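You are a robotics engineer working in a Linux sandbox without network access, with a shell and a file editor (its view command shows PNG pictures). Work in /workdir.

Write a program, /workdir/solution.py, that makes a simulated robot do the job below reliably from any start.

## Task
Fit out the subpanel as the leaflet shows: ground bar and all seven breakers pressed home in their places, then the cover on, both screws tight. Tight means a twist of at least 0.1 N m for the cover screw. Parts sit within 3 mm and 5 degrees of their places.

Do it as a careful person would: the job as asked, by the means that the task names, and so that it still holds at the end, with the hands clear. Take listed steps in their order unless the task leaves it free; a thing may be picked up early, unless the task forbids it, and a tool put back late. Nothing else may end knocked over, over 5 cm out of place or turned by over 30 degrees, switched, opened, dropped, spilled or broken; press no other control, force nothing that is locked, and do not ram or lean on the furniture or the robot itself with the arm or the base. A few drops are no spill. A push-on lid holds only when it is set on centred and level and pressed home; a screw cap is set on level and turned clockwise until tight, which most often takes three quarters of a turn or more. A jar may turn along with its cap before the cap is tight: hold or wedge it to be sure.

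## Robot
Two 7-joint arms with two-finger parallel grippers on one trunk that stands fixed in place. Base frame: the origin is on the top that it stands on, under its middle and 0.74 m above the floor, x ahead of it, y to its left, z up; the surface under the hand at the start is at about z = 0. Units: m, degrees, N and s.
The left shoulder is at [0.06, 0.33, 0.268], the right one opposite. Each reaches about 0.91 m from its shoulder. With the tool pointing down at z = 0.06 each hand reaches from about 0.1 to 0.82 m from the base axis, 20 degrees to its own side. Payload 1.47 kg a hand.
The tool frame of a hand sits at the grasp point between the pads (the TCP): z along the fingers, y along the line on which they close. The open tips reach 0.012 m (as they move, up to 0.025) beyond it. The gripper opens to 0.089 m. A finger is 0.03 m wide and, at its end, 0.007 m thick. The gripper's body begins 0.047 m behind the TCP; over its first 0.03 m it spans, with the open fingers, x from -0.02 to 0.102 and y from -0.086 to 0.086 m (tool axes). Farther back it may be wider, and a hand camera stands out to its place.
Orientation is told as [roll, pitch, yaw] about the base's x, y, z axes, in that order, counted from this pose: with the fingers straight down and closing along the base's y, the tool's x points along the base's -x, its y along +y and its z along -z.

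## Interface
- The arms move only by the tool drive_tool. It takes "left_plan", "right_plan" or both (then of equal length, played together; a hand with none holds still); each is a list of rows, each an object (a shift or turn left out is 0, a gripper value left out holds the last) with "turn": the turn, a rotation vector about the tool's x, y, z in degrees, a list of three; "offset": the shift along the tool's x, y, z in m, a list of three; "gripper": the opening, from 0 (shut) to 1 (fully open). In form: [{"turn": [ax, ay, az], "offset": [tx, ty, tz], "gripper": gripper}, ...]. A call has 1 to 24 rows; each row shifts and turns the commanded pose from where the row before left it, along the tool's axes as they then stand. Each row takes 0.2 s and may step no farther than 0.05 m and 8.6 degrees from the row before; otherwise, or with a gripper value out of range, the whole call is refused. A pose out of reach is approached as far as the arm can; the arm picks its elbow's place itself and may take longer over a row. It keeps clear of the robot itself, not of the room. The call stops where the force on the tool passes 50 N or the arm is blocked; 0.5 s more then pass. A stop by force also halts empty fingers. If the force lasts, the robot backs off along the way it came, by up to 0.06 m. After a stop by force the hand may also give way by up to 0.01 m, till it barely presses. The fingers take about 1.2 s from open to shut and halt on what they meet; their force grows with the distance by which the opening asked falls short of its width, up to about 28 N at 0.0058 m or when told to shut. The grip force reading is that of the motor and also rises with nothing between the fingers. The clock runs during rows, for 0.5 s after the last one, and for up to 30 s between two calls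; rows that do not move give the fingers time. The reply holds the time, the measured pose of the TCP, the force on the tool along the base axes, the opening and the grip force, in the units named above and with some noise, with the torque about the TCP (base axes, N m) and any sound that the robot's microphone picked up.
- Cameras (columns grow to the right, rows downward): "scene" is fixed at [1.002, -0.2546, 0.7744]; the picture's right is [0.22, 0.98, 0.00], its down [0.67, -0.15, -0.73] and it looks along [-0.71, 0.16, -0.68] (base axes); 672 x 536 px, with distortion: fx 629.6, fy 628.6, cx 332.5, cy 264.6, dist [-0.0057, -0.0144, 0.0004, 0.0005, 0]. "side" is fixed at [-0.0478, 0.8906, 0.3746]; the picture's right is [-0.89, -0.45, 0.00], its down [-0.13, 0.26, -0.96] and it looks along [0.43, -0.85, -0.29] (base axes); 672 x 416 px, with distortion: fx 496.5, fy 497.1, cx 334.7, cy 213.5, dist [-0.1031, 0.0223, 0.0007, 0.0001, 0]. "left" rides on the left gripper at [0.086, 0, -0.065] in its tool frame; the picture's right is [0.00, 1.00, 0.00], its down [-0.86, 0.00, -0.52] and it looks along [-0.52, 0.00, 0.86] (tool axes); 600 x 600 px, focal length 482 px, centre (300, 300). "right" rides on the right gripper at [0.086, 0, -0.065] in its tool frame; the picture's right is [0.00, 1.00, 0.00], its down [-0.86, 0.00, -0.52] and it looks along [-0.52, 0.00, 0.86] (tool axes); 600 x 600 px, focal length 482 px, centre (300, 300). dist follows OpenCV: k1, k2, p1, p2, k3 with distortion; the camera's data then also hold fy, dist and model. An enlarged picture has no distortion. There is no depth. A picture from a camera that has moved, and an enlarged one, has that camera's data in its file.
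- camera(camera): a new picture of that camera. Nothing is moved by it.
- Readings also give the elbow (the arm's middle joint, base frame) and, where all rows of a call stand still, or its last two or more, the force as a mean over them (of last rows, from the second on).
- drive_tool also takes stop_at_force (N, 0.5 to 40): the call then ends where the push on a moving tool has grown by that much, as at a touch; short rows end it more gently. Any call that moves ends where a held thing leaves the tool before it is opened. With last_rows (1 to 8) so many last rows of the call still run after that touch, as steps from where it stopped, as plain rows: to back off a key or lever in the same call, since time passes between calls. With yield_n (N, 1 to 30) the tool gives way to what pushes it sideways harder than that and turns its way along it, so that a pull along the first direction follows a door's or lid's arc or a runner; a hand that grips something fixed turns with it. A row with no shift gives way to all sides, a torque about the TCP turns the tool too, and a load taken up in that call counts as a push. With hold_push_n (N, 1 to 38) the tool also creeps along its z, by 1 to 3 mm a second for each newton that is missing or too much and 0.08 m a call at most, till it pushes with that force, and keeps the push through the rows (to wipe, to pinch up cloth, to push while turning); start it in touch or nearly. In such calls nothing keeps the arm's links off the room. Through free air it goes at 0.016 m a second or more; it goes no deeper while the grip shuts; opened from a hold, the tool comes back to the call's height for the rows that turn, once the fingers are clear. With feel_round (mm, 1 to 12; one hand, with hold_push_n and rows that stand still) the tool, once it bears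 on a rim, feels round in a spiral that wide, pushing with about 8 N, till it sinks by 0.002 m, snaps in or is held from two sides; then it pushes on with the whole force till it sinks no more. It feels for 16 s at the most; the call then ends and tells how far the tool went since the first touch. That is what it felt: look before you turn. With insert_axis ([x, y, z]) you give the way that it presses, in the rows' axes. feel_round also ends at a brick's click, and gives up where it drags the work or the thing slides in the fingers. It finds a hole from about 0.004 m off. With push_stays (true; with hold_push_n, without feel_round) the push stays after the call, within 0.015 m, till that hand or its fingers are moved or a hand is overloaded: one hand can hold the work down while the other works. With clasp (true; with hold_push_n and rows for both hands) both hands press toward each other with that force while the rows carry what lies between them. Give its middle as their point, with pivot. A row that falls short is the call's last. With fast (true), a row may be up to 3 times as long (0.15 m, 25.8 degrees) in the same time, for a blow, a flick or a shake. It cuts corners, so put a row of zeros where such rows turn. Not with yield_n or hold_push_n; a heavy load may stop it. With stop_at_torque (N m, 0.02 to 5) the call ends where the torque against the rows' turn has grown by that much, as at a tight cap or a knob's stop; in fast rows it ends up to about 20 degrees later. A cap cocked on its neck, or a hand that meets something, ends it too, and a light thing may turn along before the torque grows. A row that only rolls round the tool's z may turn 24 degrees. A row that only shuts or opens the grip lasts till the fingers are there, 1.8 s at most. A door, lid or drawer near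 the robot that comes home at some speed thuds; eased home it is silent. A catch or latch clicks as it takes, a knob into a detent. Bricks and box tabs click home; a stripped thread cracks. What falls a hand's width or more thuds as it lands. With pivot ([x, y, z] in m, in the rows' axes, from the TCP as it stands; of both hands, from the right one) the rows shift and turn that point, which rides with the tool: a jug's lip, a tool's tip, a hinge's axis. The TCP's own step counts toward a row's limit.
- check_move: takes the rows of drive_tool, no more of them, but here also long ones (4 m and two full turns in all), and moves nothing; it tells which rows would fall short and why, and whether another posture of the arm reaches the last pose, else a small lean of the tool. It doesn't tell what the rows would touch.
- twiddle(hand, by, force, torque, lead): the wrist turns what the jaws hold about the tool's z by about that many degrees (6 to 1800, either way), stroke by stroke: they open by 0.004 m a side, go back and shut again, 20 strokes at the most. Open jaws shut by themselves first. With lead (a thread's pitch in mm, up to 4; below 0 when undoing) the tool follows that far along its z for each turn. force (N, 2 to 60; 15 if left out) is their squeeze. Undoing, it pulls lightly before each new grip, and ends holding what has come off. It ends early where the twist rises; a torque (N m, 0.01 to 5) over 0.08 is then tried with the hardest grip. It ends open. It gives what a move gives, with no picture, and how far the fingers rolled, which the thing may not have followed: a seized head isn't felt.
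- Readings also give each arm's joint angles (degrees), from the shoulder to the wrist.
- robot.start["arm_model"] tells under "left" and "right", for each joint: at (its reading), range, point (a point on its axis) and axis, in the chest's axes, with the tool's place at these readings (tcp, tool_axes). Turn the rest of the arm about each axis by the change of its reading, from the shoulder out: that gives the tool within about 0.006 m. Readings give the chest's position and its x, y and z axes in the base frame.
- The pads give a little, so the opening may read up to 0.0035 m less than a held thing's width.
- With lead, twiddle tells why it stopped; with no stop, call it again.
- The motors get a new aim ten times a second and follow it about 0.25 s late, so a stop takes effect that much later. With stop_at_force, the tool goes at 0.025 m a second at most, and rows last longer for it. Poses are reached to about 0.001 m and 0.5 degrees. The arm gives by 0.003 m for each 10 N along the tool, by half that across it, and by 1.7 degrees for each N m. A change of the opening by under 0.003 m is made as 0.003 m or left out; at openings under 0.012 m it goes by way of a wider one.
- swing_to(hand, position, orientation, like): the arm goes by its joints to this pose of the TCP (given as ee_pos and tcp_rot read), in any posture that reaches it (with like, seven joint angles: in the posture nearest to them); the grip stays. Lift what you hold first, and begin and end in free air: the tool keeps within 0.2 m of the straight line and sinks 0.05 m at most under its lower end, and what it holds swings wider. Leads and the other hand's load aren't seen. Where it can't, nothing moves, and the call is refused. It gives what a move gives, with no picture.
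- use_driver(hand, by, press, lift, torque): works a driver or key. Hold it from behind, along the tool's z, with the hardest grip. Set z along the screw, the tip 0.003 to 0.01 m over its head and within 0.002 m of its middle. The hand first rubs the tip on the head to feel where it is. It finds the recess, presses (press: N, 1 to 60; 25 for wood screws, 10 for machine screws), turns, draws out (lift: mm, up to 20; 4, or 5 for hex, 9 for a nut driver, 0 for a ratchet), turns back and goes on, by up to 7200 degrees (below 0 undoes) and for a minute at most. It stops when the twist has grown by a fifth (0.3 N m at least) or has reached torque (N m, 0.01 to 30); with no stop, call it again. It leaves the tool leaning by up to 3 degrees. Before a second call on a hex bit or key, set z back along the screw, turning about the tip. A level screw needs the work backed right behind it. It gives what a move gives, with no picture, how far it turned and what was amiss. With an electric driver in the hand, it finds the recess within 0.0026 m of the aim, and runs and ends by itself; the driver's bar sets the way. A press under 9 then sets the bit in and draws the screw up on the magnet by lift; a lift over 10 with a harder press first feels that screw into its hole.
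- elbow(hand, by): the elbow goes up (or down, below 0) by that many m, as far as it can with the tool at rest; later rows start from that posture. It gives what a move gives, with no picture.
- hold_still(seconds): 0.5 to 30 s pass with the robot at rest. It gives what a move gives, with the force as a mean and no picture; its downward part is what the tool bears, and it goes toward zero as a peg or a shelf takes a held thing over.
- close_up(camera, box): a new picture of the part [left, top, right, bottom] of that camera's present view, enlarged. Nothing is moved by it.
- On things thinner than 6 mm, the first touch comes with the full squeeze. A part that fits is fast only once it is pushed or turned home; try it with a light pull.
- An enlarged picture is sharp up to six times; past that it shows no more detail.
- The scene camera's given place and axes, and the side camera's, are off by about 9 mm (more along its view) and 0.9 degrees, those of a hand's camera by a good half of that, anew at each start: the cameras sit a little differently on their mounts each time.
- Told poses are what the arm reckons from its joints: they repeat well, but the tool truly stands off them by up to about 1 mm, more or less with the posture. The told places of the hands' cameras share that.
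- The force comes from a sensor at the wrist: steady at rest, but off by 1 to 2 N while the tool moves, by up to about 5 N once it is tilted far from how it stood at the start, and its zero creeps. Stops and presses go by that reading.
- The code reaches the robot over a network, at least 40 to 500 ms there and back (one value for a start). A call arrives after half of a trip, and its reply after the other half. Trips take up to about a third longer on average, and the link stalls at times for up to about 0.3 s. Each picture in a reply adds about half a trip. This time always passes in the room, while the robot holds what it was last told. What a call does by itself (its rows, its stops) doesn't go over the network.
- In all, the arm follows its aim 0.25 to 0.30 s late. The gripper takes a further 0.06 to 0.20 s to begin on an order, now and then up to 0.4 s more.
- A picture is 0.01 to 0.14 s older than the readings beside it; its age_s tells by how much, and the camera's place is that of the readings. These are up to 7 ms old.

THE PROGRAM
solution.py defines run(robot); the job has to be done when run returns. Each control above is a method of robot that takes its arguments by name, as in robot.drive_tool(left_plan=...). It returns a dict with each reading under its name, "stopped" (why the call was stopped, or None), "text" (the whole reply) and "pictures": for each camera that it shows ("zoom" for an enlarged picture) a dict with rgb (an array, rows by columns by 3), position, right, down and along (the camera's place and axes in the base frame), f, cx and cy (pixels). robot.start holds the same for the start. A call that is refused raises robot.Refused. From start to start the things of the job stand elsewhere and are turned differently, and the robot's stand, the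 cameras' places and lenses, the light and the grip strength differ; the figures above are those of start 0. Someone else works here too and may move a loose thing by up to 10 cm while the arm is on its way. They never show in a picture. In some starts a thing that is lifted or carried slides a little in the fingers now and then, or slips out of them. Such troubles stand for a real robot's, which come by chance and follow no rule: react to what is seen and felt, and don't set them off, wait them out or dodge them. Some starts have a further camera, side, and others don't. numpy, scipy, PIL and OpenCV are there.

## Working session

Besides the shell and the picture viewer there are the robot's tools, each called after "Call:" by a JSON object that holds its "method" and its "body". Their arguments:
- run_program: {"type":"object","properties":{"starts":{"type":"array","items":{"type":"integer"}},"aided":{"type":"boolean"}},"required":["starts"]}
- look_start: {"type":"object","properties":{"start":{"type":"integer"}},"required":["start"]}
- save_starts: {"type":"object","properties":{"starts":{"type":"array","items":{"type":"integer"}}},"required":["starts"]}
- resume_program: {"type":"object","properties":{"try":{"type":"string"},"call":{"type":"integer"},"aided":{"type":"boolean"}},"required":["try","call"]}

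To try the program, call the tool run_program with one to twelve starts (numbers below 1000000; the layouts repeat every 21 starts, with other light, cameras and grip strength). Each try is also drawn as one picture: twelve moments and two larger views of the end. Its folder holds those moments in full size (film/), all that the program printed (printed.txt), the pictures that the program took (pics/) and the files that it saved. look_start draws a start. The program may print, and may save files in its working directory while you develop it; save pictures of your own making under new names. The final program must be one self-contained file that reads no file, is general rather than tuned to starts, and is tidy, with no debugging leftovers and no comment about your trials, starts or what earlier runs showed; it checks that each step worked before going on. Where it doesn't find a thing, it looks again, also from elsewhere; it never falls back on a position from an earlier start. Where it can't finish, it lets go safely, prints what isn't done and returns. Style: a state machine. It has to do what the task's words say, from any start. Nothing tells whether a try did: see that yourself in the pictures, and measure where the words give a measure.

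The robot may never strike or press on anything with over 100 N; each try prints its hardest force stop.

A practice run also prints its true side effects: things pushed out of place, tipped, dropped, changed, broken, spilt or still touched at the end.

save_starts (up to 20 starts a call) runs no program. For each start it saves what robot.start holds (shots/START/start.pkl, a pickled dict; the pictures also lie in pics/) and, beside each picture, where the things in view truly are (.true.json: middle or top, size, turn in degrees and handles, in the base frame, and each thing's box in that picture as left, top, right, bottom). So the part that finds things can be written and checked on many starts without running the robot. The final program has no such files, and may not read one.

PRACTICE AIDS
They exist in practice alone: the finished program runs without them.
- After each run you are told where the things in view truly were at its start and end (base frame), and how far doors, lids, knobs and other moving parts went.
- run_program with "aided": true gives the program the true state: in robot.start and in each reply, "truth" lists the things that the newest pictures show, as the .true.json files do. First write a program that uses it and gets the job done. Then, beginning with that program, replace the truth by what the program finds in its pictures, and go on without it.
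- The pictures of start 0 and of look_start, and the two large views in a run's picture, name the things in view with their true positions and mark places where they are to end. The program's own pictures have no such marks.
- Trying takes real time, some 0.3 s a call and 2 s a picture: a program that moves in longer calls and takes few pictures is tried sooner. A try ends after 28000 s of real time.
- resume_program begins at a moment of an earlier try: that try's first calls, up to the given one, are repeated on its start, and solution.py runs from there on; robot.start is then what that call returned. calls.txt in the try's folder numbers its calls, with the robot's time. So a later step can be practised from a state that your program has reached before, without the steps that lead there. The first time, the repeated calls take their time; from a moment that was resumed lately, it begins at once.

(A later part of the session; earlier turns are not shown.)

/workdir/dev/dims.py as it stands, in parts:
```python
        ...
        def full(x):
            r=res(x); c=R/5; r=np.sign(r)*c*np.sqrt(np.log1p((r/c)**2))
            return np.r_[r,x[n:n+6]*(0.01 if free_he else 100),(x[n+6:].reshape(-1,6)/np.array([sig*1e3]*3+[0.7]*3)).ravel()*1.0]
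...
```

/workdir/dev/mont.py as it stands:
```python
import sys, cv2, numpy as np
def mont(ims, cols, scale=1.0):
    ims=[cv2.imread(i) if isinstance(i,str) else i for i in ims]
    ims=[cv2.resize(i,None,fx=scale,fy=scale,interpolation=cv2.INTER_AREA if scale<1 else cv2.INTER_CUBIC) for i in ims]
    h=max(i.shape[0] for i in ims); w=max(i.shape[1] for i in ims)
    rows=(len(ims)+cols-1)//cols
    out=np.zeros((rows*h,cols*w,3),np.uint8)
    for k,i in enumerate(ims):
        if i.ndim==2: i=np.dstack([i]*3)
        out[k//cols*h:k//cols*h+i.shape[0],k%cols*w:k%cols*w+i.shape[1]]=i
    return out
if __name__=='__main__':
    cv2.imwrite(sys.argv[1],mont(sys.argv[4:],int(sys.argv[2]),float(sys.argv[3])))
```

View /workdir/v/a.png

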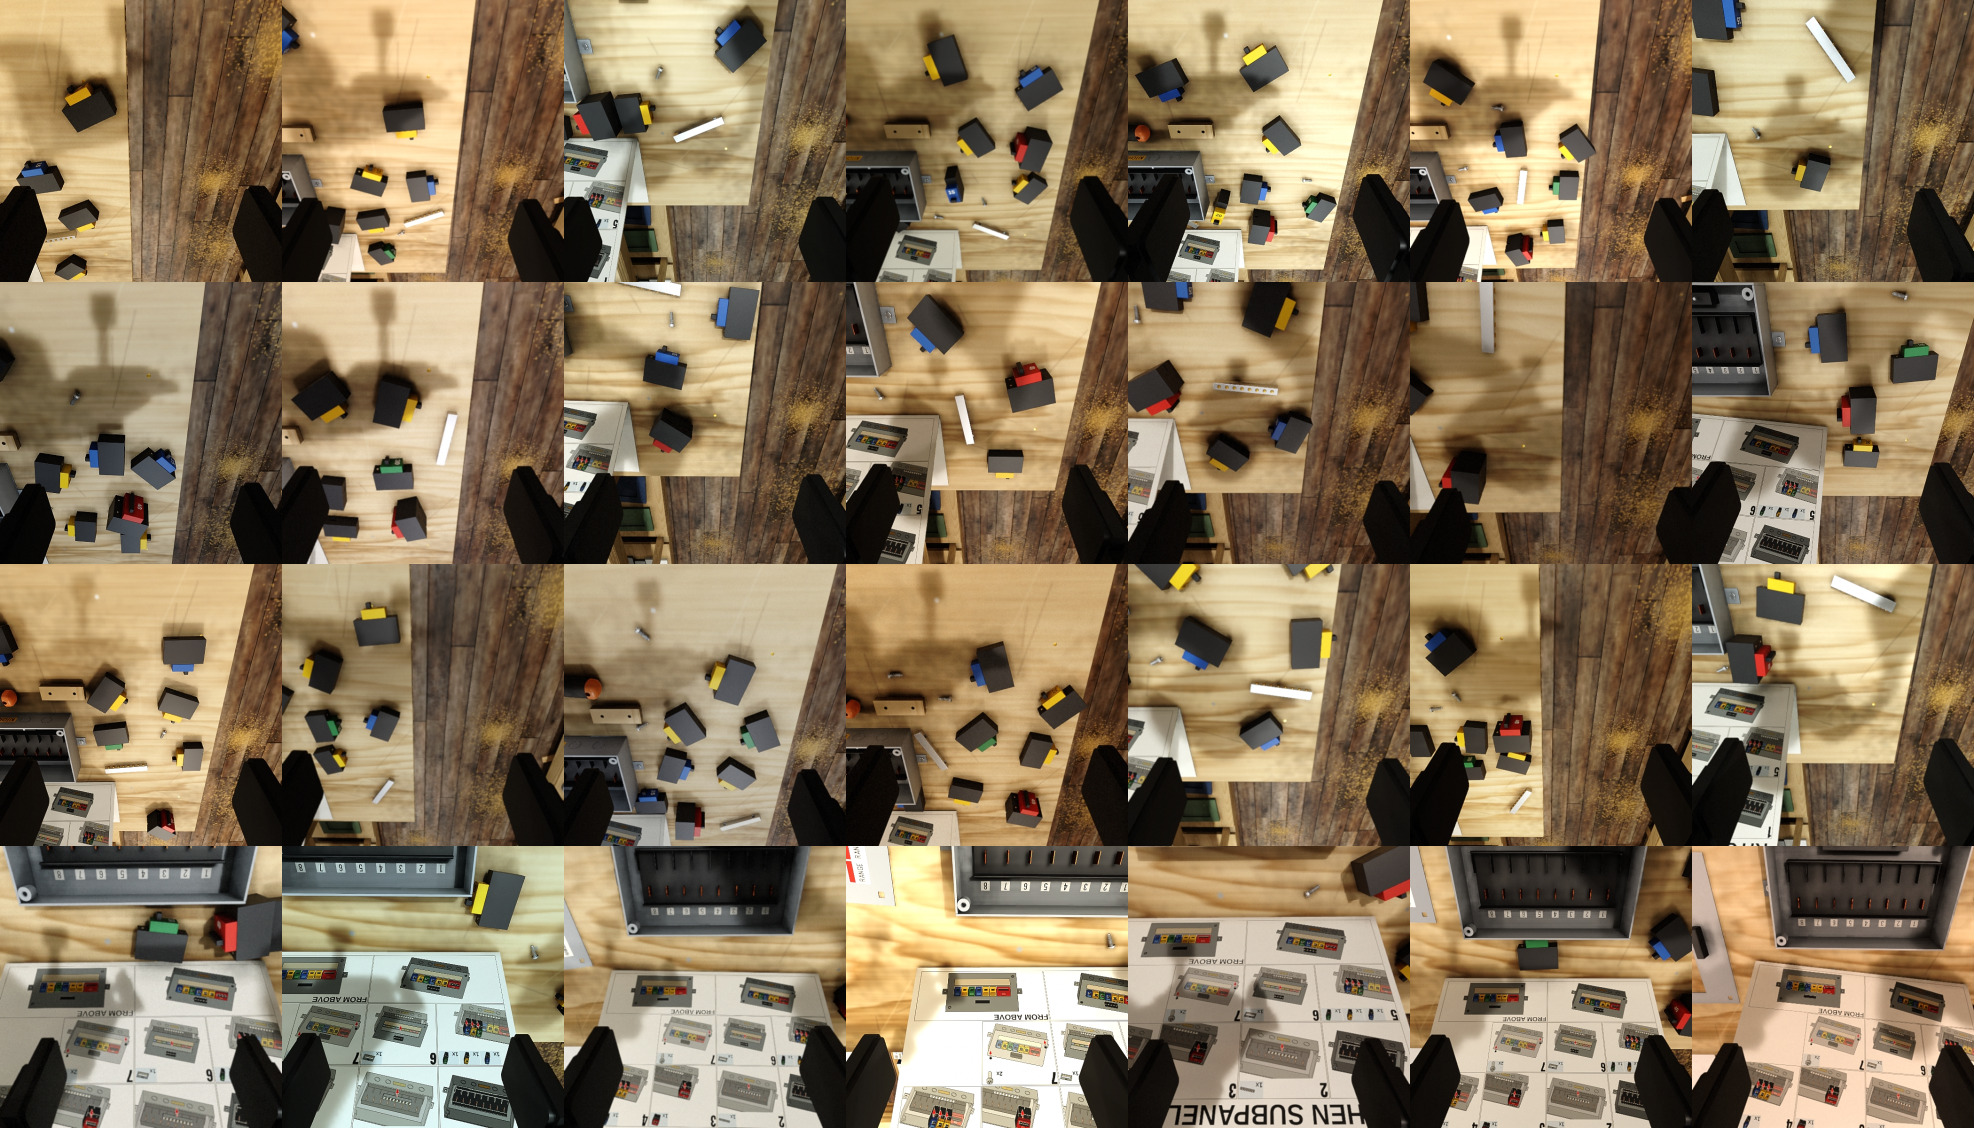

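```bash
mkdir -p /workdir/dev/src; cd /workdir/dev/src; cat > 10_geometry.py <<'E'
import itertools

import cv2
import numpy as np
from scipy.spatial.transform import Rotation

MM = 1e-3


# ------------------------------------------------------------------------------------------------
# Poses and boxes. A pose is a 4 x 4 matrix; most helpers also take stacks of them.
# ------------------------------------------------------------------------------------------------

def pose(rotation=None, position=(0, 0, 0)):
    T = np.eye(4)
    if rotation is not None:
        T[:3, :3] = rotation
    T[:3, 3] = position
    return T


def shift(x=0.0, y=0.0, z=0.0):
    return pose(None, (x, y, z))


def turn(axis, degrees):
    return pose(Rotation.from_euler(axis, degrees, degrees=True).as_matrix())


def nudge(step):
    """The pose of a small step: three shifts, then a rotation vector in radians."""
    return pose(Rotation.from_rotvec(step[3:]).as_matrix(), step[:3])


def inverse(T):
    return np.linalg.inv(T)


def apply(T, points):
    return np.asarray(points) @ T[:3, :3].T + T[:3, 3]


def raised(T, height):
    return shift(z=height) @ T


def heading(vector):
    return float(np.degrees(np.arctan2(vector[1], vector[0])))


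def angle_between(A, B):
    cosine = (np.trace(A[:3, :3].T @ B[:3, :3]) - 1) / 2
    return float(np.degrees(np.arccos(np.clip(cosine, -1, 1))))


def distance(A, B):
    return float(np.linalg.norm(A[:3, 3] - B[:3, 3]))


def tilt_of(T):
    """Degrees between a pose's z axis and the vertical."""
    return float(np.degrees(np.arccos(np.clip(T[2, 2], -1, 1))))


def between(A, B, share):
    spin = Rotation.from_matrix(A[:3, :3].T @ B[:3, :3]).as_rotvec()
    return pose(A[:3, :3] @ Rotation.from_rotvec(spin * share).as_matrix(),
                A[:3, 3] + share * (B[:3, 3] - A[:3, 3]))


DOWN = np.diag([-1.0, 1.0, -1.0, 1.0])     # the tool pointing down at zero roll, pitch and yaw
CORNERS = np.array(list(itertools.product((0, 1), repeat=3)))


def box_mm(x0, x1, y0, y1, z0, z1):
    return np.array([[x0, y0, z0], [x1, y1, z1]], float) * MM


def corners_of(boxes):
    """The eight corners of each box, given as [low, high]."""
    boxes = np.asarray(boxes)
    return boxes[..., :1, :] + CORNERS * (boxes[..., 1:, :] - boxes[..., :1, :])


class Solids:
    """A set of boxes, each standing at its own pose."""

    def __init__(self, items=()):
        items = [(T, box) for T, boxes in items for box in boxes]
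        self.axes = np.array([T[:3, :3] for T, _ in items]).reshape(-1, 3, 3)
        self.centre = np.array([apply(T, box.mean(0)) for T, box in items]).reshape(-1, 3)
        self.half = np.array([(box[1] - box[0]) / 2 for _, box in items]).reshape(-1, 3)

    def gap_to_points(self, points):
        """Distance from each point to the nearest box."""
        if not len(self.half):
            return np.full(points.shape[:-1], np.inf)
        flat = points.reshape(-1, 3)
        local = flat @ self.axes - np.einsum("mi,mij->mj", self.centre, self.axes)[:, None]
        outside = np.maximum(np.abs(local) - self.half[:, None], 0)
        return np.sqrt((outside ** 2).sum(-1).min(0)).reshape(points.shape[:-1])

    def gap_to_boxes(self, poses, boxes, enough=0.04):
        """Least gap, by separating axes, between these solids and `boxes` at each of `poses`."""
        gaps = np.full((len(poses), len(boxes)), enough)
        if not len(self.half):
            return gaps
        half = (boxes[:, 1] - boxes[:, 0]) / 2
        centre = np.einsum("nij,kj->nki", poses[:, :3, :3], boxes.mean(1)) + poses[:, None, :3, 3]
        local = centre.reshape(-1, 3) @ self.axes - np.einsum("mi,mij->mj", self.centre, self.axes)[:, None]
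        rough = np.linalg.norm(np.maximum(np.abs(local) - self.half[:, None], 0), axis=-1)
        m, n, k = np.nonzero(rough.reshape(-1, *gaps.shape) < np.linalg.norm(half, axis=1) + enough)
        if not len(m):
            return gaps
        t = local.reshape(len(self.half), *gaps.shape, 3)[m, n, k]
        R = self.axes[m].transpose(0, 2, 1) @ poses[n, :3, :3]
        size, a, b = np.abs(R), self.half[m], half[k]
        best = np.maximum((np.abs(t) - a - np.einsum("pij,pj->pi", size, b)).max(1),
                          (np.abs(np.einsum("pi,pij->pj", t, R)) - b - np.einsum("pi,pij->pj", a, size)).max(1))
        for i, j in itertools.product(range(3), repeat=2):
            i1, i2, j1, j2 = (i + 1) % 3, (i + 2) % 3, (j + 1) % 3, (j + 2) % 3
            apart = (np.abs(t[:, i2] * R[:, i1, j] - t[:, i1] * R[:, i2, j])
                     - a[:, i1] * size[:, i2, j] - a[:, i2] * size[:, i1, j]
                     - b[:, j1] * size[:, i, j2] - b[:, j2] * size[:, i, j1])
            length = np.hypot(R[:, i1, j], R[:, i2, j])
            best = np.maximum(best, np.where(length > 0.05, apart / np.maximum(length, 0.05), -1.0))
        np.minimum.at(gaps, (n, k), best)
        return gaps

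    def hide(self, points, eye, slack=0.0003):
        """Which of the points a box hides from the eye."""
        if not len(self.half):
            return np.zeros(len(points), bool)
        offset = np.einsum("mi,mij->mj", self.centre, self.axes)[:, None]
        start = points @ self.axes - offset
        ray = (eye - points) @ self.axes
        ray[np.abs(ray) < 1e-9] = 1e-9
        half = np.maximum(self.half[:, None] - slack, 1e-5)
        a, b = (-half - start) / ray, (half - start) / ray
        enter, leave = np.minimum(a, b).max(-1), np.maximum(a, b).min(-1)
        return ((enter < leave) & (leave > 0) & (enter < 1)).any(0)


E
cat > 20_shapes.py <<'E'
# ------------------------------------------------------------------------------------------------
# The shapes of the parts and of the hand. Each part's frame is that of the panel once it is fitted:
# x towards the slot numbers, y towards slot 1, z up from the part's underside.
# ------------------------------------------------------------------------------------------------

def line_marks(a, b, spacing, bright=(0, 0, 0)):
    """Rows of [point, direction, way to the brighter side] along a straight edge."""
    a, b = np.asarray(a, float), np.asarray(b, float)
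    length = np.linalg.norm(b - a)
    count = max(2, int(length / spacing))
    points = a + ((np.arange(count) + 1) / (count + 1))[:, None] * (b - a)
    return np.hstack([points, np.tile(np.r_[(b - a) / length, bright], (count, 1))])


def rectangle_marks(x0, x1, y0, y1, z, spacing, inside=0):
    """A level rectangle (mm) whose inside is brighter (1), darker (-1) or either (0)."""
    corner = np.array([(x0, y0, z), (x1, y0, z), (x1, y1, z), (x0, y1, z)]) * MM
    inward = np.array([(0, 1, 0), (-1, 0, 0), (0, -1, 0), (1, 0, 0)])
    return np.vstack([line_marks(corner[i], corner[(i + 1) % 4], spacing * MM, inside * inward[i])
                      for i in range(4)])


def circle_marks(x, y, z, radius, count, inside=0):
    angle = np.arange(count) * 2 * np.pi / count
    outward = np.c_[np.cos(angle), np.sin(angle), 0 * angle]
    return np.hstack([(np.array([x, y, z]) + radius * outward) * MM,
                      np.cross((0, 0, 1), outward), -inside * outward])


def box_marks(box, spacing):
    corner = corners_of(box)
    return np.vstack([line_marks(corner[i], corner[j], spacing * MM)
                      for i, j in itertools.combinations(range(8), 2) if i ^ j in (1, 2, 4)])


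class Shape:
    """The boxes that a thing fills, their colours, and the edges by which it is located."""

    def __init__(self, boxes, marks=(np.zeros((0, 9)),), colours=()):
        self.boxes = np.array(boxes)
        self.marks = np.vstack(marks)
        self.colours = colours
        self.bounds = np.array([self.boxes[:, 0].min(0), self.boxes[:, 1].max(0)])
        self.middle = self.bounds.mean(0)


def breaker_shape(colour, poles):
    half = 12.3 + 14.0 * (poles - 1)
    toggle = 6.0 + 14.0 * (poles - 1)
    boxes = [box_mm(-37, 37, -half, half, 0, 45), box_mm(-20, 20, -half, half, 45, 59.8),
             box_mm(-11.8, -4.2, -toggle, toggle, 59.8, 69.7)]
    dots = [circle_marks(-29, 28 * (pole - (poles - 1) / 2), 45, 1.7, 6, 1) for pole in range(poles)]
    marks = [box_marks(box, spacing) for box, spacing in zip(boxes, (4, 3, 3))]
    return Shape(boxes, marks + dots, ("dark", colour, "dark"))


SLOT_PITCH = 0.028
RIM_HEIGHT = 0.058
BOSSES = ((-0.0685, 0.1245), (0.0685, -0.1245))


def panel_shape():
    walls = [box_mm(-82, -79, -135, 135, 0, 58), box_mm(79, 82, -135, 135, 0, 58),
             box_mm(-82, 82, -135, -132, 0, 58), box_mm(-82, 82, 132, 135, 0, 58)]
    inner = [box_mm(-70, -54, -60, 60, 0, 30), box_mm(-40, -38, -113, 113, 0, 26),
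             box_mm(38, 40, -113, 113, 0, 26), box_mm(-79, 79, -132, 132, 0, 3)]
    marks = [rectangle_marks(-82, 82, -135, 135, 58, 8), rectangle_marks(-79, 79, -132, 132, 58, 8, -1)]
    for x, y in np.array(BOSSES) / MM:
        inner.append(box_mm(x - 6, x + 6, y - 6, y + 6, 0, 58))
        marks += [circle_marks(x, y, 58, 7.9, 12, 1), circle_marks(x, y, 58, 2.1, 8, -1)]
    marks += [circle_marks(-62, y, 38, 2.1, 8, 1) for y in (-40, 40)]
    marks += [rectangle_marks(47.3, 60.0, y - 6.15, y + 6.15, y * 0 + 3.5, 5, 1) for y in np.arange(-98, 99, 28)]
    return Shape(walls + inner, marks)


def cover_shape():
    plate = [box_mm(-86, -21.7, -139, 139, 0, 2), box_mm(21.7, 86, -139, 139, 0, 2),
             box_mm(-22, 22, -139, -112.5, 0, 2), box_mm(-22, 22, 112.5, 139, 0, 2)]
    knob = box_mm(38.4, 51.4, -27.3, 27.3, 2, 21)
    marks = [rectangle_marks(-86, 86, -139, 139, 2, 8), rectangle_marks(-21.7, 21.7, -112.5, 112.5, 2, 8),
             rectangle_marks(-57, -28.8, -112.3, 112.3, 2, 8, 1), box_marks(knob, 5)]
    marks += [rectangle_marks(x - 4.1, x + 4.1, y - 4.1, y + 4.1, 2, 3) for x, y in np.array(BOSSES) / MM]
    return Shape(plate + [knob], marks, ("grey",) * 4 + ("dark",))


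BAR_BOX = box_mm(-6, 6, -55, 55, 0, 16)
SHAPES = {
    "panel": panel_shape(),
    "cover": cover_shape(),
    "bar": Shape([BAR_BOX], [box_marks(BAR_BOX, 3)], ("grey",)),
    "red": breaker_shape("red", 2),
    "yellow": breaker_shape("yellow", 1),
    "blue": breaker_shape("blue", 1),
    "green": breaker_shape("green", 1),
}

OPEN = 0.0889
CAMERA_MOUNT = pose(np.array([[0, 1, 0], [-0.8567, 0, -0.5158], [-0.5158, 0, 0.8567]]).T, (0.086, 0, -0.065))


def tip_reach(opening):
    """How far the finger tips reach beyond the TCP: the fingers swing on 55 mm links."""
    return float(np.sqrt(0.055 ** 2 - (opening / 2 - 0.009) ** 2) - 0.0299)


def finger_boxes(opening):
    w, tip = opening / 2 / MM, tip_reach(opening) / MM
    right = [box_mm(-15.5, 15.5, w, w + 7, tip - 20, tip), box_mm(-15.5, 15.5, w, w + 12, tip - 42, tip - 20),
             box_mm(-16, 16, w, w + 24, tip - 52, tip - 42), box_mm(-18, 18, 10, max(w + 42, 58), -100, tip - 52)]
    return np.array(right + [box[::-1] * (0, -1, 0) + box * (1, 0, 1) for box in right])


HAND_BODY = np.array([box_mm(-26, 26, -48, 48, -77, -47), box_mm(-38, 38, -52, 52, -155, -77),
                      box_mm(-56, -20, -20, 20, -118, -70), box_mm(68, 106, -18, 18, -88, -46),
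                      box_mm(30, 75, -6, 6, -128, -80), box_mm(-46, 46, -56, 56, -215, -155)])


def hand_boxes(opening):
    return np.vstack([finger_boxes(opening), HAND_BODY])


E
cat > 30_arm.py <<'E'
# ------------------------------------------------------------------------------------------------
# Arm kinematics, for many postures at once. Joint angles are in radians.
# ------------------------------------------------------------------------------------------------

def skew(v):
    return np.array([[0, -v[2], v[1]], [v[2], 0, -v[0]], [-v[1], v[0], 0]])


class Arm:
    def __init__(self, name, start):
        model = start["arm_model"][name]
        chest = pose(np.array(start["chest axes"], float).T, start["chest position"])
        self.name = name
        self.reference = np.radians(model["at"])
        self.limits = np.radians(model["range"])
        self.points = apply(chest, model["point"])
        self.axes = np.array(model["axis"]) @ chest[:3, :3].T
        self.axes /= np.linalg.norm(self.axes, axis=1, keepdims=True)
        self.skews = np.array([skew(axis) for axis in self.axes])
        self.tool = chest @ pose(Rotation.from_matrix(np.array(model["tool_axes"]).T).as_matrix(), model["tcp"])
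        self.shoulder = self.points[0]
        self.handed = np.sign(self.axes[0, 2])
        self.ball_link, self.ball_centre, self.ball_radius = self._balls()

    def _balls(self):
        """Balls that enclose the links from the shoulder to the flange."""
        shoulder, _, upper, elbow, wrist, _, flange = self.points
        forearm = wrist + self.axes[4] * ((elbow - wrist) @ self.axes[4])
        knuckle = flange + self.axes[6] * ((wrist - flange) @ self.axes[6])
        balls = [(1, shoulder + share * (upper - shoulder), 0.075) for share in (0.0, 0.35, 0.7)]
        balls += [(2, elbow, 0.095)]
        balls += [(3, forearm + share * (wrist - forearm), 0.062) for share in (0.1, 0.33, 0.56, 0.78)]
        balls += [(4, wrist, 0.07), (5, knuckle, 0.058), (5, (knuckle + flange) / 2, 0.052)]
        return tuple(np.array(column) for column in zip(*balls))

    def _links(self, q):
        """Rotation and shift of each link from the reference posture."""
        change = q - self.reference
        R, p = np.broadcast_to(np.eye(3), (len(q), 3, 3)), np.zeros((len(q), 3))
        rotations, shifts = [], []
        for K, point, angle in zip(self.skews, self.points, change.T):
            own = np.eye(3) + np.sin(angle)[:, None, None] * K + (1 - np.cos(angle))[:, None, None] * (K @ K)
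            turned = R @ own
            R, p = turned, p + R @ point - turned @ point
            rotations.append(R)
            shifts.append(p)
        return np.stack(rotations, 1), np.stack(shifts, 1)

    def _tool_of(self, R, p):
        T = np.tile(np.eye(4), (len(R), 1, 1))
        T[:, :3, :3] = R[:, 6] @ self.tool[:3, :3]
        T[:, :3, 3] = R[:, 6] @ self.tool[:3, 3] + p[:, 6]
        return T

    def layout(self, q):
        """The tool's poses and the centres of the arm's balls."""
        R, p = self._links(q)
        balls = np.einsum("nkij,kj->nki", R[:, self.ball_link], self.ball_centre) + p[:, self.ball_link]
        return self._tool_of(R, p), balls

    def solve(self, targets, q, rounds=25):
        """Damped least squares from the postures q. Gives the postures and which of them got there."""
        low, high = self.limits.T
        for step in range(rounds + 1):
            R, p = self._links(q)
            T = self._tool_of(R, p)
            twist = Rotation.from_matrix(targets[:, :3, :3] @ T[:, :3, :3].transpose(0, 2, 1)).as_rotvec()
            error = np.hstack([targets[:, :3, 3] - T[:, :3, 3], 0.25 * twist])
            size = np.linalg.norm(error, axis=1)
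            if step == rounds or size.max() < 1e-4:
                return q, size < 5e-4
            axes = np.einsum("nkij,kj->nki", R, self.axes)
            points = np.einsum("nkij,kj->nki", R, self.points) + p
            J = np.concatenate([np.cross(axes, T[:, None, :3, 3] - points), 0.25 * axes], axis=2)
            damping = (1e-5 + 0.05 * size ** 2)[:, None, None] * np.eye(6)
            move = (J @ np.linalg.solve(J.transpose(0, 2, 1) @ J + damping, error[..., None]))[..., 0]
            move *= np.minimum(1, 0.5 / np.maximum(np.abs(move).max(1, keepdims=True), 1e-9))
            q = q + move
            q[:, ::2] = (q[:, ::2] + np.pi) % (2 * np.pi) - np.pi
            q[:, 1::2] = np.clip(q[:, 1::2], low[1::2], high[1::2])

    def seeds(self, targets, swivel):
        """Elbow-up postures that point at the targets, with the upper arm rolled by `swivel`."""
        wrist = targets[:, :3, 3] - 0.247 * targets[:, :3, 2] - self.shoulder
        out = np.maximum(np.hypot(wrist[:, 0], wrist[:, 1]) - 0.05, 0.05)
        span = np.clip(np.hypot(out, wrist[:, 2]), 0.12, 0.63)
        bend = np.arccos((0.2977 ** 2 + 0.3512 ** 2 - span ** 2) / (2 * 0.2977 * 0.3512))
        lift = np.arccos((0.2977 ** 2 + span ** 2 - 0.3512 ** 2) / (2 * 0.2977 * span))
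        q = np.zeros((len(targets), 7))
        q[:, 0] = self.handed * np.arctan2(wrist[:, 1], wrist[:, 0]) - swivel
        q[:, 1] = np.pi / 2 - np.arctan2(wrist[:, 2], out) - lift - 0.177
        q[:, 2] = swivel
        q[:, 3] = np.pi + 0.4 - bend - 0.8 * 0
        return q
E
cd /workdir; python3 - <<'E'
exec(open('dev/src/10_geometry.py').read()+open('dev/src/20_shapes.py').read()+open('dev/src/30_arm.py').read())
import pickle
np.set_printoptions(suppress=True,linewidth=200,precision=3)
S=pickle.load(open('shots/0/start.pkl','rb'))
for h in('left','right'):
    A=Arm(h,S)
    for q in ([0,0,0,0,0,0,0],[0,0,0,90,0,90,0],[0,20,0,90,0,90,0],[0,0,0,120,0,90,0],[0,0,0,90,0,60,0],[20,0,0,90,0,90,0],[0,0,20,90,0,90,0],[0,0,0,90,0,90,20]):
        T,B=A.layout(np.radians([q])); print(h,q,T[0,:3,3],T[0,:3,0],T[0,:3,2],'elbow',B[0,3],'wrist',B[0,8])
E
```

```text
left [0, 0, 0, 0, 0, 0, 0] [-0.041  0.33   1.15 ] [-1.    -0.001  0.   ] [ 0. -0.  1.] elbow [0.112 0.33  0.561] wrist [0.035 0.33  0.903]
left [0, 0, 0, 90, 0, 90, 0] [0.531 0.33  0.392] [ 1.  0. -0.] [-0.  0. -1.] elbow [0.112 0.33  0.561] wrist [0.455 0.33  0.638]
left [0, 20, 0, 90, 0, 90, 0] [0.545 0.33  0.223] [ 0.94   0.    -0.342] [-0.342 -0.    -0.94 ] elbow [0.209 0.33  0.525] wrist [0.558 0.33  0.481]
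left [0, 0, 0, 120, 0, 90, 0] [0.39  0.33  0.205] [ 0.866  0.    -0.5  ] [-0.5   -0.    -0.866] elbow [0.112 0.33  0.561] wrist [0.448 0.33  0.457]
left [0, 0, 0, 90, 0, 60, 0] [0.644 0.33  0.463] [0.866 0.    0.5  ] [ 0.5    0.    -0.866] elbow [0.112 0.33  0.561] wrist [0.455 0.33  0.638]
left [20, 0, 0, 90, 0, 90, 0] [0.502 0.169 0.392] [ 0.94  -0.342 -0.   ] [-0.  0. -1.] elbow [0.109 0.312 0.561] wrist [0.431 0.195 0.638]
left [0, 0, 20, 90, 0, 90, 0] [0.502 0.169 0.392] [ 0.94  -0.342 -0.   ] [-0.  0. -1.] elbow [0.109 0.312 0.561] wrist [0.431 0.195 0.638]
left [0, 0, 0, 90, 0, 90, 20] [0.531 0.33  0.392] [ 0.94   0.342 -0.   ] [-0.  0. -1.] elbow [0.112 0.33  0.561] wrist [0.455 0.33  0.638]
right [0, 0, 0, 0, 0, 0, 0] [-0.041 -0.33   1.15 ] [-1. -0. -0.] [-0. -0.  1.] elbow [ 0.113 -0.33   0.561] wrist [ 0.035 -0.33   0.903]
right [0, 0, 0, 90, 0, 90, 0] [ 0.531 -0.33   0.392] [1. 0. 0.] [ 0. -0. -1.] elbow [ 0.113 -0.33   0.561] wrist [ 0.455 -0.33   0.638]
right [0, 20, 0, 90, 0, 90, 0] [ 0.545 -0.33   0.223] [ 0.94   0.    -0.342] [-0.342 -0.    -0.94 ] elbow [ 0.21  -0.33   0.525] wrist [ 0.558 -0.33   0.481]
right [0, 0, 0, 120, 0, 90, 0] [ 0.39  -0.33   0.205] [ 0.866  0.    -0.5  ] [-0.5   -0.    -0.866] elbow [ 0.113 -0.33   0.561] wrist [ 0.448 -0.33   0.457]
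right [0, 0, 0, 90, 0, 60, 0] [ 0.644 -0.33   0.463] [0.866 0.    0.5  ] [ 0.5    0.    -0.866] elbow [ 0.113 -0.33   0.561] wrist [ 0.455 -0.33   0.638]
right [20, 0, 0, 90, 0, 90, 0] [ 0.503 -0.169  0.392] [0.94  0.342 0.   ] [ 0. -0. -1.] elbow [ 0.109 -0.312  0.561] wrist [ 0.431 -0.195  0.638]
right [0, 0, 20, 90, 0, 90, 0] [ 0.503 -0.169  0.392] [0.94  0.342 0.   ] [ 0. -0. -1.] elbow [ 0.109 -0.312  0.561] wrist [ 0.431 -0.195  0.638]
right [0, 0, 0, 90, 0, 90, 20] [ 0.531 -0.33   0.392] [ 0.94  -0.342  0.   ] [ 0. -0. -1.] elbow [ 0.113 -0.33   0.561] wrist [ 0.455 -0.33   0.638]
```

```bash
cd /workdir/dev/src; python3 - <<'E'
s=open('30_arm.py').read()
i=s.index('    def seeds(')
s=s[:i]+'''    def seeds(self, targets, swivel, flipped=False):
        """Elbow-up postures that nearly reach the targets, with the upper arm rolled by `swivel`."""
        upper, fore = 0.2977, 0.3512
        wrist = targets[:, :3, 3] - 0.247 * targets[:, :3, 2] - self.shoulder
        out = np.maximum(np.hypot(wrist[:, 0], wrist[:, 1]) + 0.06 * targets[:, 2, 2], 0.05)
        span = np.clip(np.hypot(out, wrist[:, 2]), 0.12, 0.63)
        bend = np.arccos((upper ** 2 + fore ** 2 - span ** 2) / (2 * upper * fore))
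        lift = np.arccos((upper ** 2 + span ** 2 - fore ** 2) / (2 * upper * span))
        q = np.zeros((len(targets), 7))
        q[:, 0] = np.arctan2(wrist[:, 1], wrist[:, 0]) - swivel
        q[:, 1] = np.pi / 2 - np.arctan2(wrist[:, 2], out) - lift - 0.177
        q[:, 2] = swivel
        q[:, 3] = np.pi + 0.4 - bend
        forearm = (Rotation.from_euler("ZYZ", q[:, :3]) * Rotation.from_rotvec(q[:, 3:4] * (0, 1, 0))).as_matrix()
        rest = forearm.transpose(0, 2, 1) @ targets[:, :3, :3] * (-1, -1, 1)
        q[:, 4] = np.arctan2(rest[:, 1, 2], rest[:, 0, 2])
        q[:, 5] = np.arccos(np.clip(rest[:, 2, 2], -1, 1))
        q[:, 6] = np.arctan2(rest[:, 2, 1], -rest[:, 2, 0])
        if flipped:
            q[:, 4:] = q[:, 4:] * (1, -1, 1) + (np.pi, 0, np.pi)
        q[:, ::2] = (q[:, ::2] * self.handed + np.pi) % (2 * np.pi) - np.pi
        return q

    def strain(self, q):
        """How awkward postures are: twisted, near a limit or near a singularity. Infinite if unusable."""
        room = np.degrees(np.minimum(q - self.limits[:, 0], self.limits[:, 1] - q)).min(1)
        elbow, wrist = np.degrees(q[:, 3]), np.degrees(np.abs(q[:, 5]))
        cost = (0.25 * q[:, 2] ** 2 + 0.2 * q[:, 4] ** 2 + 0.03 * q[:, 6] ** 2 + 0.5 * (q[:, 5] < 0)
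                + (np.maximum(25 - room, 0) / 15) ** 2 + (np.maximum(60 - elbow, 0) / 20) ** 2
                + (np.maximum(25 - wrist, 0) / 15) ** 2)
        return np.where((room > 6) & (elbow > 33) & (wrist > 8), cost, np.inf)


'''
open('30_arm.py','w').write(s)
E
cat > 40_shot.py <<'E'
# ------------------------------------------------------------------------------------------------
# Pictures, and the fitting of known shapes to their edges
# ------------------------------------------------------------------------------------------------

class Shot:
    """One picture of a hand camera, with the pose of the hand that took it."""

    def __init__(self, picture, hand, tcp, opening):
        told = Rotation.from_matrix(np.array([picture["right"], picture["down"], picture["along"]]).T)
        self.hand = hand
        self.tool = pose(told.as_matrix() @ CAMERA_MOUNT[:3, :3].T, tcp)
        self.opening = opening
        self.rgb = np.asarray(picture["rgb"])
        self.focal = float(picture["f"])
        self.centre = np.array([picture["cx"], picture["cy"]], float)
        self.size = np.array(self.rgb.shape[1::-1])
        self.soft = cv2.GaussianBlur(np.sqrt(self.rgb.astype(np.float32) + 4), (0, 0), 0.8)
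        margin = np.array([[-1.5 * MM], [1.5 * MM]])
        self.fingers = Solids([(self.tool, finger_boxes(opening)[[0, 1, 2, 4, 5, 6]] + margin)])

    @property
    def camera(self):
        return self.tool @ self.hand.mount

    def project(self, points):
        camera = self.camera
        local = (np.asarray(points) - camera[:3, 3]) @ camera[:3, :3]
        return local[..., :2] / np.maximum(local[..., 2:], 1e-3) * self.focal + self.centre

    def rays(self, pixels):
        flat = (np.asarray(pixels, float) - self.centre) / self.focal
        return np.concatenate([flat, np.ones_like(flat[..., :1])], -1) @ self.camera[:3, :3].T

    def on_level(self, pixels, height):
        """Where the rays through these pixels meet the level plane at this height."""
        eye, rays = self.camera[:3, 3], self.rays(pixels)
        return eye + rays * ((height - eye[2]) / np.minimum(rays[..., 2:], -0.02))

    def inside(self, pixels, border=0.0):
        return ((pixels > border) & (pixels < self.size - border)).all(-1)

    def sees(self, points, blockers=None, border=4.0):
        eye = self.camera[:3, 3]
        seen = self.inside(self.project(points), border) & ~self.fingers.hide(points, eye)
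        return seen if blockers is None else seen & ~blockers.hide(points, eye)


def sample(image, pixels):
    """Bilinear samples of an image at an array of pixel positions (rows by columns by 2)."""
    grid = (pixels - 0.5).astype(np.float32)
    return cv2.remap(image, grid[..., 0], grid[..., 1], cv2.INTER_LINEAR, borderMode=cv2.BORDER_REPLICATE)


class Edges:
    """The picture edges found near the visible marks of a shape at pose T.

    For each mark: `point` in the base frame, `miss` in pixels, and `slope`, by which the miss
    shrinks when the point moves.
    """

    def __init__(self, shot, marks, T, radius, blockers):
        points = apply(T, marks[:, :3])
        seen = shot.sees(points, blockers, radius + 2)
        points, marks = points[seen], marks[seen]
        self.visible = len(points)
        self.point, self.slope, self.miss = np.zeros((0, 3)), np.zeros((0, 3)), np.zeros(0)
        if not self.visible:
            return
        pixel = shot.project(points)
        moves = np.stack([(shot.project(points + 1e-5 * axis) - pixel) / 1e-5 for axis in np.eye(3)], -1)
        along = np.einsum("nij,nj->ni", moves, marks[:, 3:6] @ T[:3, :3].T)
        along /= np.maximum(np.linalg.norm(along, axis=1, keepdims=True), 1e-9)
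        across = along[:, ::-1] * (-1, 1)
        slope = np.einsum("ni,nij->nj", across, moves)
        sign = np.sign(np.einsum("ni,ni->n", slope, marks[:, 6:9] @ T[:3, :3].T))

        steps = np.arange(-radius - 1.0, radius + 1.01, 0.5)
        line = pixel[:, None] + steps[None, :, None] * across[:, None]
        profile = sum(sample(shot.soft, line + side * along[:, None]) for side in (-2, -1, 0, 1, 2)) / 5
        change = profile[:, 2:] - profile[:, :-2]
        strength = np.linalg.norm(change, axis=2) * (sign[:, None] * change.sum(2) >= 0)
        left, middle, right = strength[:, :-2], strength[:, 1:-1], strength[:, 2:]
        steps = steps[2:-2]
        peaks = np.where((middle >= left) & (middle > right) & (middle > 0.22), np.sqrt(middle), 0)
        best = (peaks * np.exp(-0.4 * (steps / radius) ** 2)).argmax(1)
        rows = np.arange(len(best))
        found = peaks[rows, best] > 0
        a, b, c = left[rows, best], middle[rows, best], right[rows, best]
        miss = steps[best] + 0.25 * (a - c) / np.minimum(a - 2 * b + c, -1e-6)
        self.point, self.slope, self.miss = points[found], slope[found], miss[found]

    def rows(self, frame):
        """How each miss shrinks under a small step (shift, turn) of the shape in this frame."""
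        slope = self.slope @ frame[:3, :3]
        return np.hstack([slope, np.cross(apply(inverse(frame), self.point), slope)])


def robust_step(rows, miss, so_far, sigma, scale):
    """The step that best explains the misses, given a prior of `sigma` on the whole step."""
    step, weight = np.zeros(len(sigma)), np.ones(len(miss))
    for width in (3.0, 2.0, 1.4, 1.0, 1.0):
        weight = 1 / (1 + ((miss - rows @ step) / (width * scale)) ** 2) ** 2
        weight /= max(scale, 1.0) ** 2
        normal = rows.T @ (rows * weight[:, None]) + np.diag(1 / sigma ** 2)
        step = np.linalg.solve(normal, rows.T @ (weight * miss) - so_far / sigma ** 2)
    return step


def spread(x, y, z, roll, pitch, yaw):
    """A prior on a step, from mm and degrees."""
    return np.r_[np.array([x, y, z]) * MM, np.radians([roll, pitch, yaw])]


LYING = spread(20, 20, 0.05, 0.02, 0.02, 20)


def fit(shape, T, shots, sigma=LYING, frame=None, radii=(9, 6, 4, 2.5, 2), others=(), marks=None):
    """Refine a pose by the edges. Gives the pose and the share of visible marks that lie on an edge."""
    marks = shape.marks if marks is None else marks
    frame = shift(*apply(T, shape.middle)) if frame is None else frame
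    so_far, share = np.zeros(6), 0.0
    for radius in radii:
        blockers = Solids([(T, shape.boxes), *others])
        edges = [Edges(shot, marks, T, radius, blockers) for shot in shots]
        miss = np.concatenate([e.miss for e in edges])
        if len(miss) < 8:
            return T, 0.0
        rows = np.vstack([e.rows(frame) for e in edges])
        step = robust_step(rows, miss, so_far, sigma, max(radius / 3, 0.7))
        so_far += step
        T = frame @ nudge(step) @ inverse(frame) @ T
        share = np.sum(np.abs(miss - rows @ step) < 1.2) / sum(e.visible for e in edges)
    return T, float(share)


def calibrate(hand, panel, shots, others=()):
    """Find how the hand's camera truly sits, and where the panel stands, from several views of it."""
    shape = SHAPES["panel"]
    sigma = np.r_[spread(20, 20, 0.3, 0.05, 0.05, 10), spread(6, 6, 6, 1, 1, 1),
                  np.tile(spread(0.1, 0.1, 0.1, 0.01, 0.01, 0.01), len(shots))]
    so_far, share = np.zeros(len(sigma)), 0.0
    # Each view is first fitted freely, so that its edges are matched whatever the mount's error.
    loose = spread(8, 8, 8, 1, 1, 2)
    seen = [fit(shape, panel, [shot], loose, radii=(16, 12, 8, 5, 3, 2), others=others) for shot in shots]
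    seen = [inverse(shot.camera) @ T for shot, (T, _) in zip(shots, seen)]
    for _ in range(3):
        blocks, misses, visible = [], [], 0
        for k, shot in enumerate(shots):
            T = shot.camera @ seen[k]
            edges = Edges(shot, shape.marks, T, 2, Solids([(T, shape.boxes), *others]))
            own = 12 + 6 * k
            expected = shot.camera @ inverse(nudge(so_far[own:own + 6])) @ inverse(shot.camera) @ panel
            moved = apply(expected @ inverse(T), edges.point) - edges.point
            block = np.zeros((len(edges.miss), len(sigma)))
            block[:, :6] = edges.rows(panel)
            block[:, 6:12] = block[:, own:own + 6] = -edges.rows(shot.camera)
            blocks.append(block)
            misses.append(edges.miss - np.einsum("ni,ni->n", edges.slope, moved))
            visible += edges.visible
        rows, miss = np.vstack(blocks), np.concatenate(misses)
        step = robust_step(rows, miss, so_far, sigma, max(np.median(np.abs(miss)), 0.7))
        so_far += step
        panel, hand.mount = panel @ nudge(step[:6]), hand.mount @ nudge(step[6:12])
        share = np.sum(np.abs(miss - rows @ step) < 1.2) / max(visible, 1)
    return panel, float(share)


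E
cat > ../lib.py <<'E'
"""dev loader: execs the source parts into one namespace"""
import glob,os,sys,pickle
sys.path.insert(0,'/workdir/dev')
for _f in sorted(glob.glob('/workdir/dev/src/*.py')):
    exec(compile(open(_f).read(),_f,'exec'))
from mont import mont
np.set_printoptions(suppress=True,linewidth=200,precision=2)
class FakeHand:
    def __init__(s,name): s.name=name; s.mount=CAMERA_MOUNT.copy()
def overlay(shot,items,scale=1.5,gamma=0.8,crop=None):
    im=cv2.resize((255*(shot.rgb[:,:,::-1]/255.)**gamma).astype(np.uint8),None,fx=scale,fy=scale,interpolation=cv2.INTER_CUBIC)
    for k,(shape,T) in enumerate(items):
        X=apply(T,shape.marks[:,:3]); ok=shot.sees(X,Solids([(T,shape.boxes)]),0)
        for u in shot.project(X[ok]): cv2.circle(im,tuple((u*scale*16-8).astype(int).tolist()),18,[(255,0,255),(255,255,0),(0,0,255)][k%3],-1,cv2.LINE_AA,4)
    return im
def wire(im,shot,T,boxes,scale=1.5,col=(0,255,0)):
    for b in boxes:
        u=shot.project(apply(T,corners_of(b)))*scale
        for i,j in itertools.combinations(range(8),2):
            if i^j in(1,2,4): cv2.line(im,tuple(u[i].astype(int).tolist()),tuple(u[j].astype(int).tolist()),col,1,cv2.LINE_AA)
    return im
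def pstr(T): return f"{T[:3,3]*1000} rpy{Rotation.from_matrix(T[:3,:3]).as_euler('xyz',degrees=True)}"
E
cd /workdir; python3 - <<'E'
import sys,time; sys.path.insert(0,'dev')
from lib import *
P=pickle.load(open('runs/004_start0/pics.pkl','rb'))
H={h:FakeHand(h) for h in('left','right')}
S=[Shot(p,H[p['cam']],p['state'][p['cam']+'_ee_pos'],p['state'][p['cam']+'_opening']) if p['cam'] in H else None for p in P]
for idx in([2,4,6,8,10,12,14],[2,4,6,10],[2,6,12]):
    H['right'].mount=CAMERA_MOUNT.copy(); t=time.time()
    T,sh=calibrate(H['right'],shift(.348,-.057,0),[S[i] for i in idx]); print(pstr(T),sh,pstr(inverse(CAMERA_MOUNT)@H['right'].mount),time.time()-t)
S0=pickle.load(open('shots/0/start.pkl','rb')); A=Arm('left',S0)
rng=np.random.default_rng(0)
Ts=np.array([shift(rng.uniform(.1,.6),rng.uniform(0,.8),.04)@turn('z',rng.uniform(0,360))@turn('y',rng.uniform(-60,60))@DOWN for _ in range(1000)])
anyok=np.zeros(1000,bool)
for sw,fl in((0,0),(.7,0),(-.7,0),(1.4,0),(-1.4,0),(0,1)):
    t=time.time(); q,ok=A.solve(Ts,A.seeds(Ts,sw,fl),12); ok2=ok&np.isfinite(A.strain(q)); anyok|=ok2; print(sw,fl,ok.mean(),ok2.mean(),anyok.mean(),time.time()-t)
E
```

```text
[344.54 -59.65   0.22] rpy[ 0.04  0.05 -0.35] 0.9675599435825106 [ 4.68  2.46 -1.53] rpy[ 0.57 -0.03  0.75] 0.11924886703491211
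[344.46 -59.76   0.06] rpy[-0.01  0.02 -0.11] 0.9758620689655172 [ 4.52  2.16 -1.44] rpy[ 0.52 -0.01  0.5 ] 0.06419825553894043
[344.5  -59.81   0.1 ] rpy[ 0.02  0.02 -0.36] 0.9744680851063829 [ 4.54  2.24 -1.33] rpy[ 0.54 -0.04  0.77] 0.0549473762512207
0 0 0.898 0.748 0.748 0.06838631629943848
0.7 0 0.9 0.762 0.807 0.060182809829711914
-0.7 0 0.899 0.747 0.84 0.05731821060180664
1.4 0 0.905 0.767 0.859 0.05800461769104004
-1.4 0 0.905 0.765 0.873 0.058028459548950195
0 1 0.819 0.491 0.911 0.058060646057128906
```

```bash
cd /workdir/dev/src; cat > 50_hand.py <<'E'
# ------------------------------------------------------------------------------------------------
# The robot's controls
# ------------------------------------------------------------------------------------------------

class Setback(Exception):
    """A step did not work as planned; the state machine looks again and tries anew."""


class Link:
    """Calls the robot and keeps its latest readings."""

    def __init__(self, robot):
        self.robot = robot
        self.readings = dict(robot.start)

    def call(self, control, **arguments):
        try:
            reply = getattr(self.robot, control)(**arguments)
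        except self.robot.Refused as refusal:
            raise Setback(f"{control} was refused: {refusal}") from None
        if "time_s" in reply:
            self.readings = reply
        return reply


class Hand:
    """One arm with its gripper and camera."""

    def __init__(self, link, name):
        self.link, self.name = link, name
        self.arm = Arm(name, link.robot.start)
        self.mount = CAMERA_MOUNT.copy()
        self.calibrated = False

    def reading(self, key):
        return np.array(self.link.readings[f"{self.name}_{key}"], float)

    @property
    def tool(self):
        return shift(*self.reading("ee_pos")) @ turn("xyz", self.reading("tcp_rot")) @ DOWN

    @property
    def q(self):
        return np.radians(self.reading("joint angles"))

    @property
    def opening(self):
        return float(self.reading("opening"))

    def drive(self, rows, **options):
        return self.link.call("drive_tool", **{f"{self.name}_plan": rows}, **options)

    def rows_through(self, targets, step=0.03):
        rows, here = [], self.tool
        for target in targets:
            count = int(max(distance(here, target) / step, angle_between(here, target) / 7.5)) + 1
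            poses = [between(here, target, k / count) for k in range(count + 1)]
            for a, b in zip(poses, poses[1:]):
                move = inverse(a) @ b
                spin = Rotation.from_matrix(move[:3, :3]).as_rotvec(degrees=True)
                rows.append({"offset": move[:3, 3].tolist(), "turn": spin.tolist()})
            here = target
        return rows

    def line(self, *targets, step=0.03, **options):
        """Move the tool straight through the targets. Gives the reason if the move was stopped."""
        rows = self.rows_through(targets, step)
        for first in range(0, len(rows), 24):
            stopped = self.drive(rows[first:first + 24], **options)["stopped"]
            if stopped:
                return stopped
        return None

    def swing(self, q):
        """Go to a posture by the joints."""
        T = self.arm.layout(q[None])[0][0]
        angles = Rotation.from_matrix((T @ DOWN)[:3, :3]).as_euler("xyz", degrees=True)
        return self.link.call("swing_to", hand=self.name, position=T[:3, 3].tolist(),
                              orientation=angles.tolist(), like=np.degrees(q).tolist())["stopped"]

    def grip(self, opening):
        return self.drive([{"gripper": float(np.clip(opening / OPEN, 0, 1))}])

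    def rest(self, seconds=0.5):
        return self.link.call("hold_still", seconds=seconds)

    def look(self, at=None, span=None):
        """A picture; with `at` and `span` (m), enlarged round that place."""
        if at is not None:
            local = apply(inverse(self.tool @ self.mount), at)
            focal = self.link.robot.start["pictures"][self.name]["f"]
            half = float(np.clip(focal * span / 2 / local[2], 50, 300))
            middle = np.clip(300 + focal * local[:2] / local[2], half, 600 - half)
            box = np.round(np.r_[middle - half, middle + half]).astype(int).tolist()
            picture = self.link.call("close_up", camera=self.name, box=box)["pictures"]["zoom"]
        else:
            picture = self.link.call("camera", camera=self.name)["pictures"][self.name]
        return Shot(picture, self, self.reading("ee_pos"), self.opening)


E
cat >> ../lib.py <<'E'
def view_pose(target,dist,yaw,tilt=0):
    C=shift(*target)@turn('z',yaw)@turn('y',31.05-tilt)@DOWN@pose(CAMERA_MOUNT[:3,:3])@shift(z=-dist)
    return C@inverse(CAMERA_MOUNT)
def best_q(h,T):
    out=[]
    for sw in(0,.5,-.5,1,-1,1.5,-1.5):
        q,ok=h.arm.solve(T[None],h.arm.seeds(T[None],sw))
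        if ok[0]: out.append((h.arm.strain(q)[0]+0.02*np.abs(q[0]-h.q).sum(),q[0]))
    c,q=min(out,key=lambda a:a[0]); assert np.isfinite(c),'no posture'; return q
def go(h,T):
    q=best_q(h,T); s=h.swing(q); print(h.name,'go',s,'dq',np.degrees(h.q-q),'q',np.degrees(h.q).round(0))
def brief(h,r,tag=''):
    extra=[l for l in r['text'].split('\n') if not l.startswith(('left_','right_','chest','time_s','left joints','right joints'))]
    print(tag,'t',r.get('time_s'),pstr(h.tool@DOWN),'F',h.reading('wrist_force'),'M',h.reading('torque'),'open',h.opening,h.reading('gripper_force'),extra)
SHOTS=[]
_look=Hand.look
def _l(self,*a,**k):
    s=_look(self,*a,**k); SHOTS.append(dict(rgb=s.rgb,f=s.focal,cx=s.centre[0],cy=s.centre[1],tool=s.tool,opening=s.opening,hand=self.name,mount=self.mount.copy(),t=self.link.readings['time_s'])); return s
Hand.look=_l
def save_shots(): pickle.dump(SHOTS,open('shots.pkl','wb'))
def load_shots(d,last_mount=True):
    P=pickle.load(open(d+'/shots.pkl','rb')); H={h:FakeHand(h) for h in('left','right')}; out=[]
    for p in P:
        if last_mount: H[p['hand']].mount=p['mount']
        R=(p['tool']@CAMERA_MOUNT)[:3,:3]
        out.append(Shot(dict(p,right=R[:,0],down=R[:,1],along=R[:,2]),H[p['hand']],p['tool'][:3,3],p['opening']))
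    return out
E
cd /workdir; cat > solution.py <<'E'
import sys; sys.path.insert(0,'/workdir/dev')
from lib import *
def run(robot):
    try: main(robot)
    finally: save_shots()
def main(robot):
    link=Link(robot); L=Hand(link,'left'); R=Hand(link,'right')
    go(R,shift(.3,-.45,.3)@turn('z',180)@DOWN)
    P=shift(.345,-.06,0); shots=[]
    for tg,d,yaw,tilt in [((.345,-.06,0),.40,180,0),((.345,-.13,0),.36,200,-10),((.33,.0,0),.34,180,25),((.345,-.06,0),.36,90,-5),((.345,-.06,0),.34,-100,35)]:
        go(L,view_pose(tg,d,yaw,tilt)); shots.append(L.look())
    P,sh=calibrate(L,P,shots); print(pstr(P),sh,pstr(inverse(CAMERA_MOUNT)@L.mount))
    # leaflet, pole, other hand
    go(L,view_pose((.6,0,.12),.5,-90,45)); L.look()
    go(L,view_pose((.6,0.1,.12),.45,-110,15)); L.look()
    go(L,view_pose((.0,0,.15),.45,-140,60)); L.look()
    go(L,view_pose((.0,0,.15),.45,-170,60)); L.look()
    go(R,shift(.35,-.2,.25)@turn('z',180)@DOWN); print('R',R.tool.tolist(),R.q.tolist())
    go(L,view_pose((.35,-.2,.36),.45,-90,80)); L.look(); R.grip(0.012); L.look()
    go(R,shift(.35,-.2,.25)@turn('z',-90)@DOWN); print('R',R.tool.tolist(),R.q.tolist()); L.look(); R.grip(1); L.look()
    go(R,shift(.3,-.45,.3)@turn('z',180)@DOWN)
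    for yaw,tilt in((180,0),(-90,25),(-135,30)):
        go(L,view_pose((.261,.107,.004),.2,yaw,tilt)); L.look((.261,.107,.004),.05)
    # upright breaker into slot 3
    B=shift(.221,.288,0)@turn('z',16); S=SHAPES['yellow']
    G=shift(z=.0452+tip_reach(.04))@turn('z',90)@DOWN
    go(L,raised(B@G,.08)); s=L.look(); B,sh=fit(S,B,[s]); print(pstr(B),sh)
    L.grip(.056); L.line(B@G); brief(L,link.readings,'down')
    brief(L,L.grip(0),'grip'); L.line(raised(B@G,.08)); brief(L,L.rest(),'lifted')
    s=L.look(); Bh,sh=fit(S,s.tool@inverse(G),[s],spread(3,3,3,3,3,3)); G2=inverse(Bh)@s.tool; print('inhand',pstr(G2@inverse(G)),sh)
    seat=P@shift(0,1.5*SLOT_PITCH,.012)
    go(L,raised(seat@G2,.07)); s=L.look(); Bh,sh=fit(S,s.tool@inverse(G2),[s],spread(3,3,3,3,3,3)); G2=inverse(Bh)@s.tool; print('inhand',pstr(G2@inverse(G)),sh)
    P2,sh=fit(SHAPES['panel'],P,[s],others=[(Bh,S.boxes)],radii=(4,3,2)); print('panel',pstr(P2),sh)
    seat=P2@shift(0,1.5*SLOT_PITCH,.012)
    for k in range(2): L.line(raised(seat@G2,.02)); print('err',pstr(inverse(raised(seat@G2,.02))@L.tool))
    L.look()
    for k in range(12):
        r=L.drive([{'offset':[0,0,.002]}]+[{}]*2); brief(L,r,f'h={(inverse(seat)@L.tool@inverse(G2))[2,3]*1000:.1f}')
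        if r['stopped'] or abs(L.reading('wrist_force')[2])>30: break
    r=L.drive([{}]*10,hold_push_n=35); brief(L,r,f'push h={(inverse(seat)@L.tool@inverse(G2))[2,3]*1000:.1f}')
    brief(L,L.rest(),'rest'); L.look()
    L.grip(.056); L.line(raised(L.tool,.08)); s=L.look(); Bh,sh=fit(S,seat,[s],spread(3,3,3,3,3,3),others=[(P,SHAPES['panel'].boxes)]); print('seated',pstr(inverse(seat)@Bh),sh)
E
```

```text
(no output)
```

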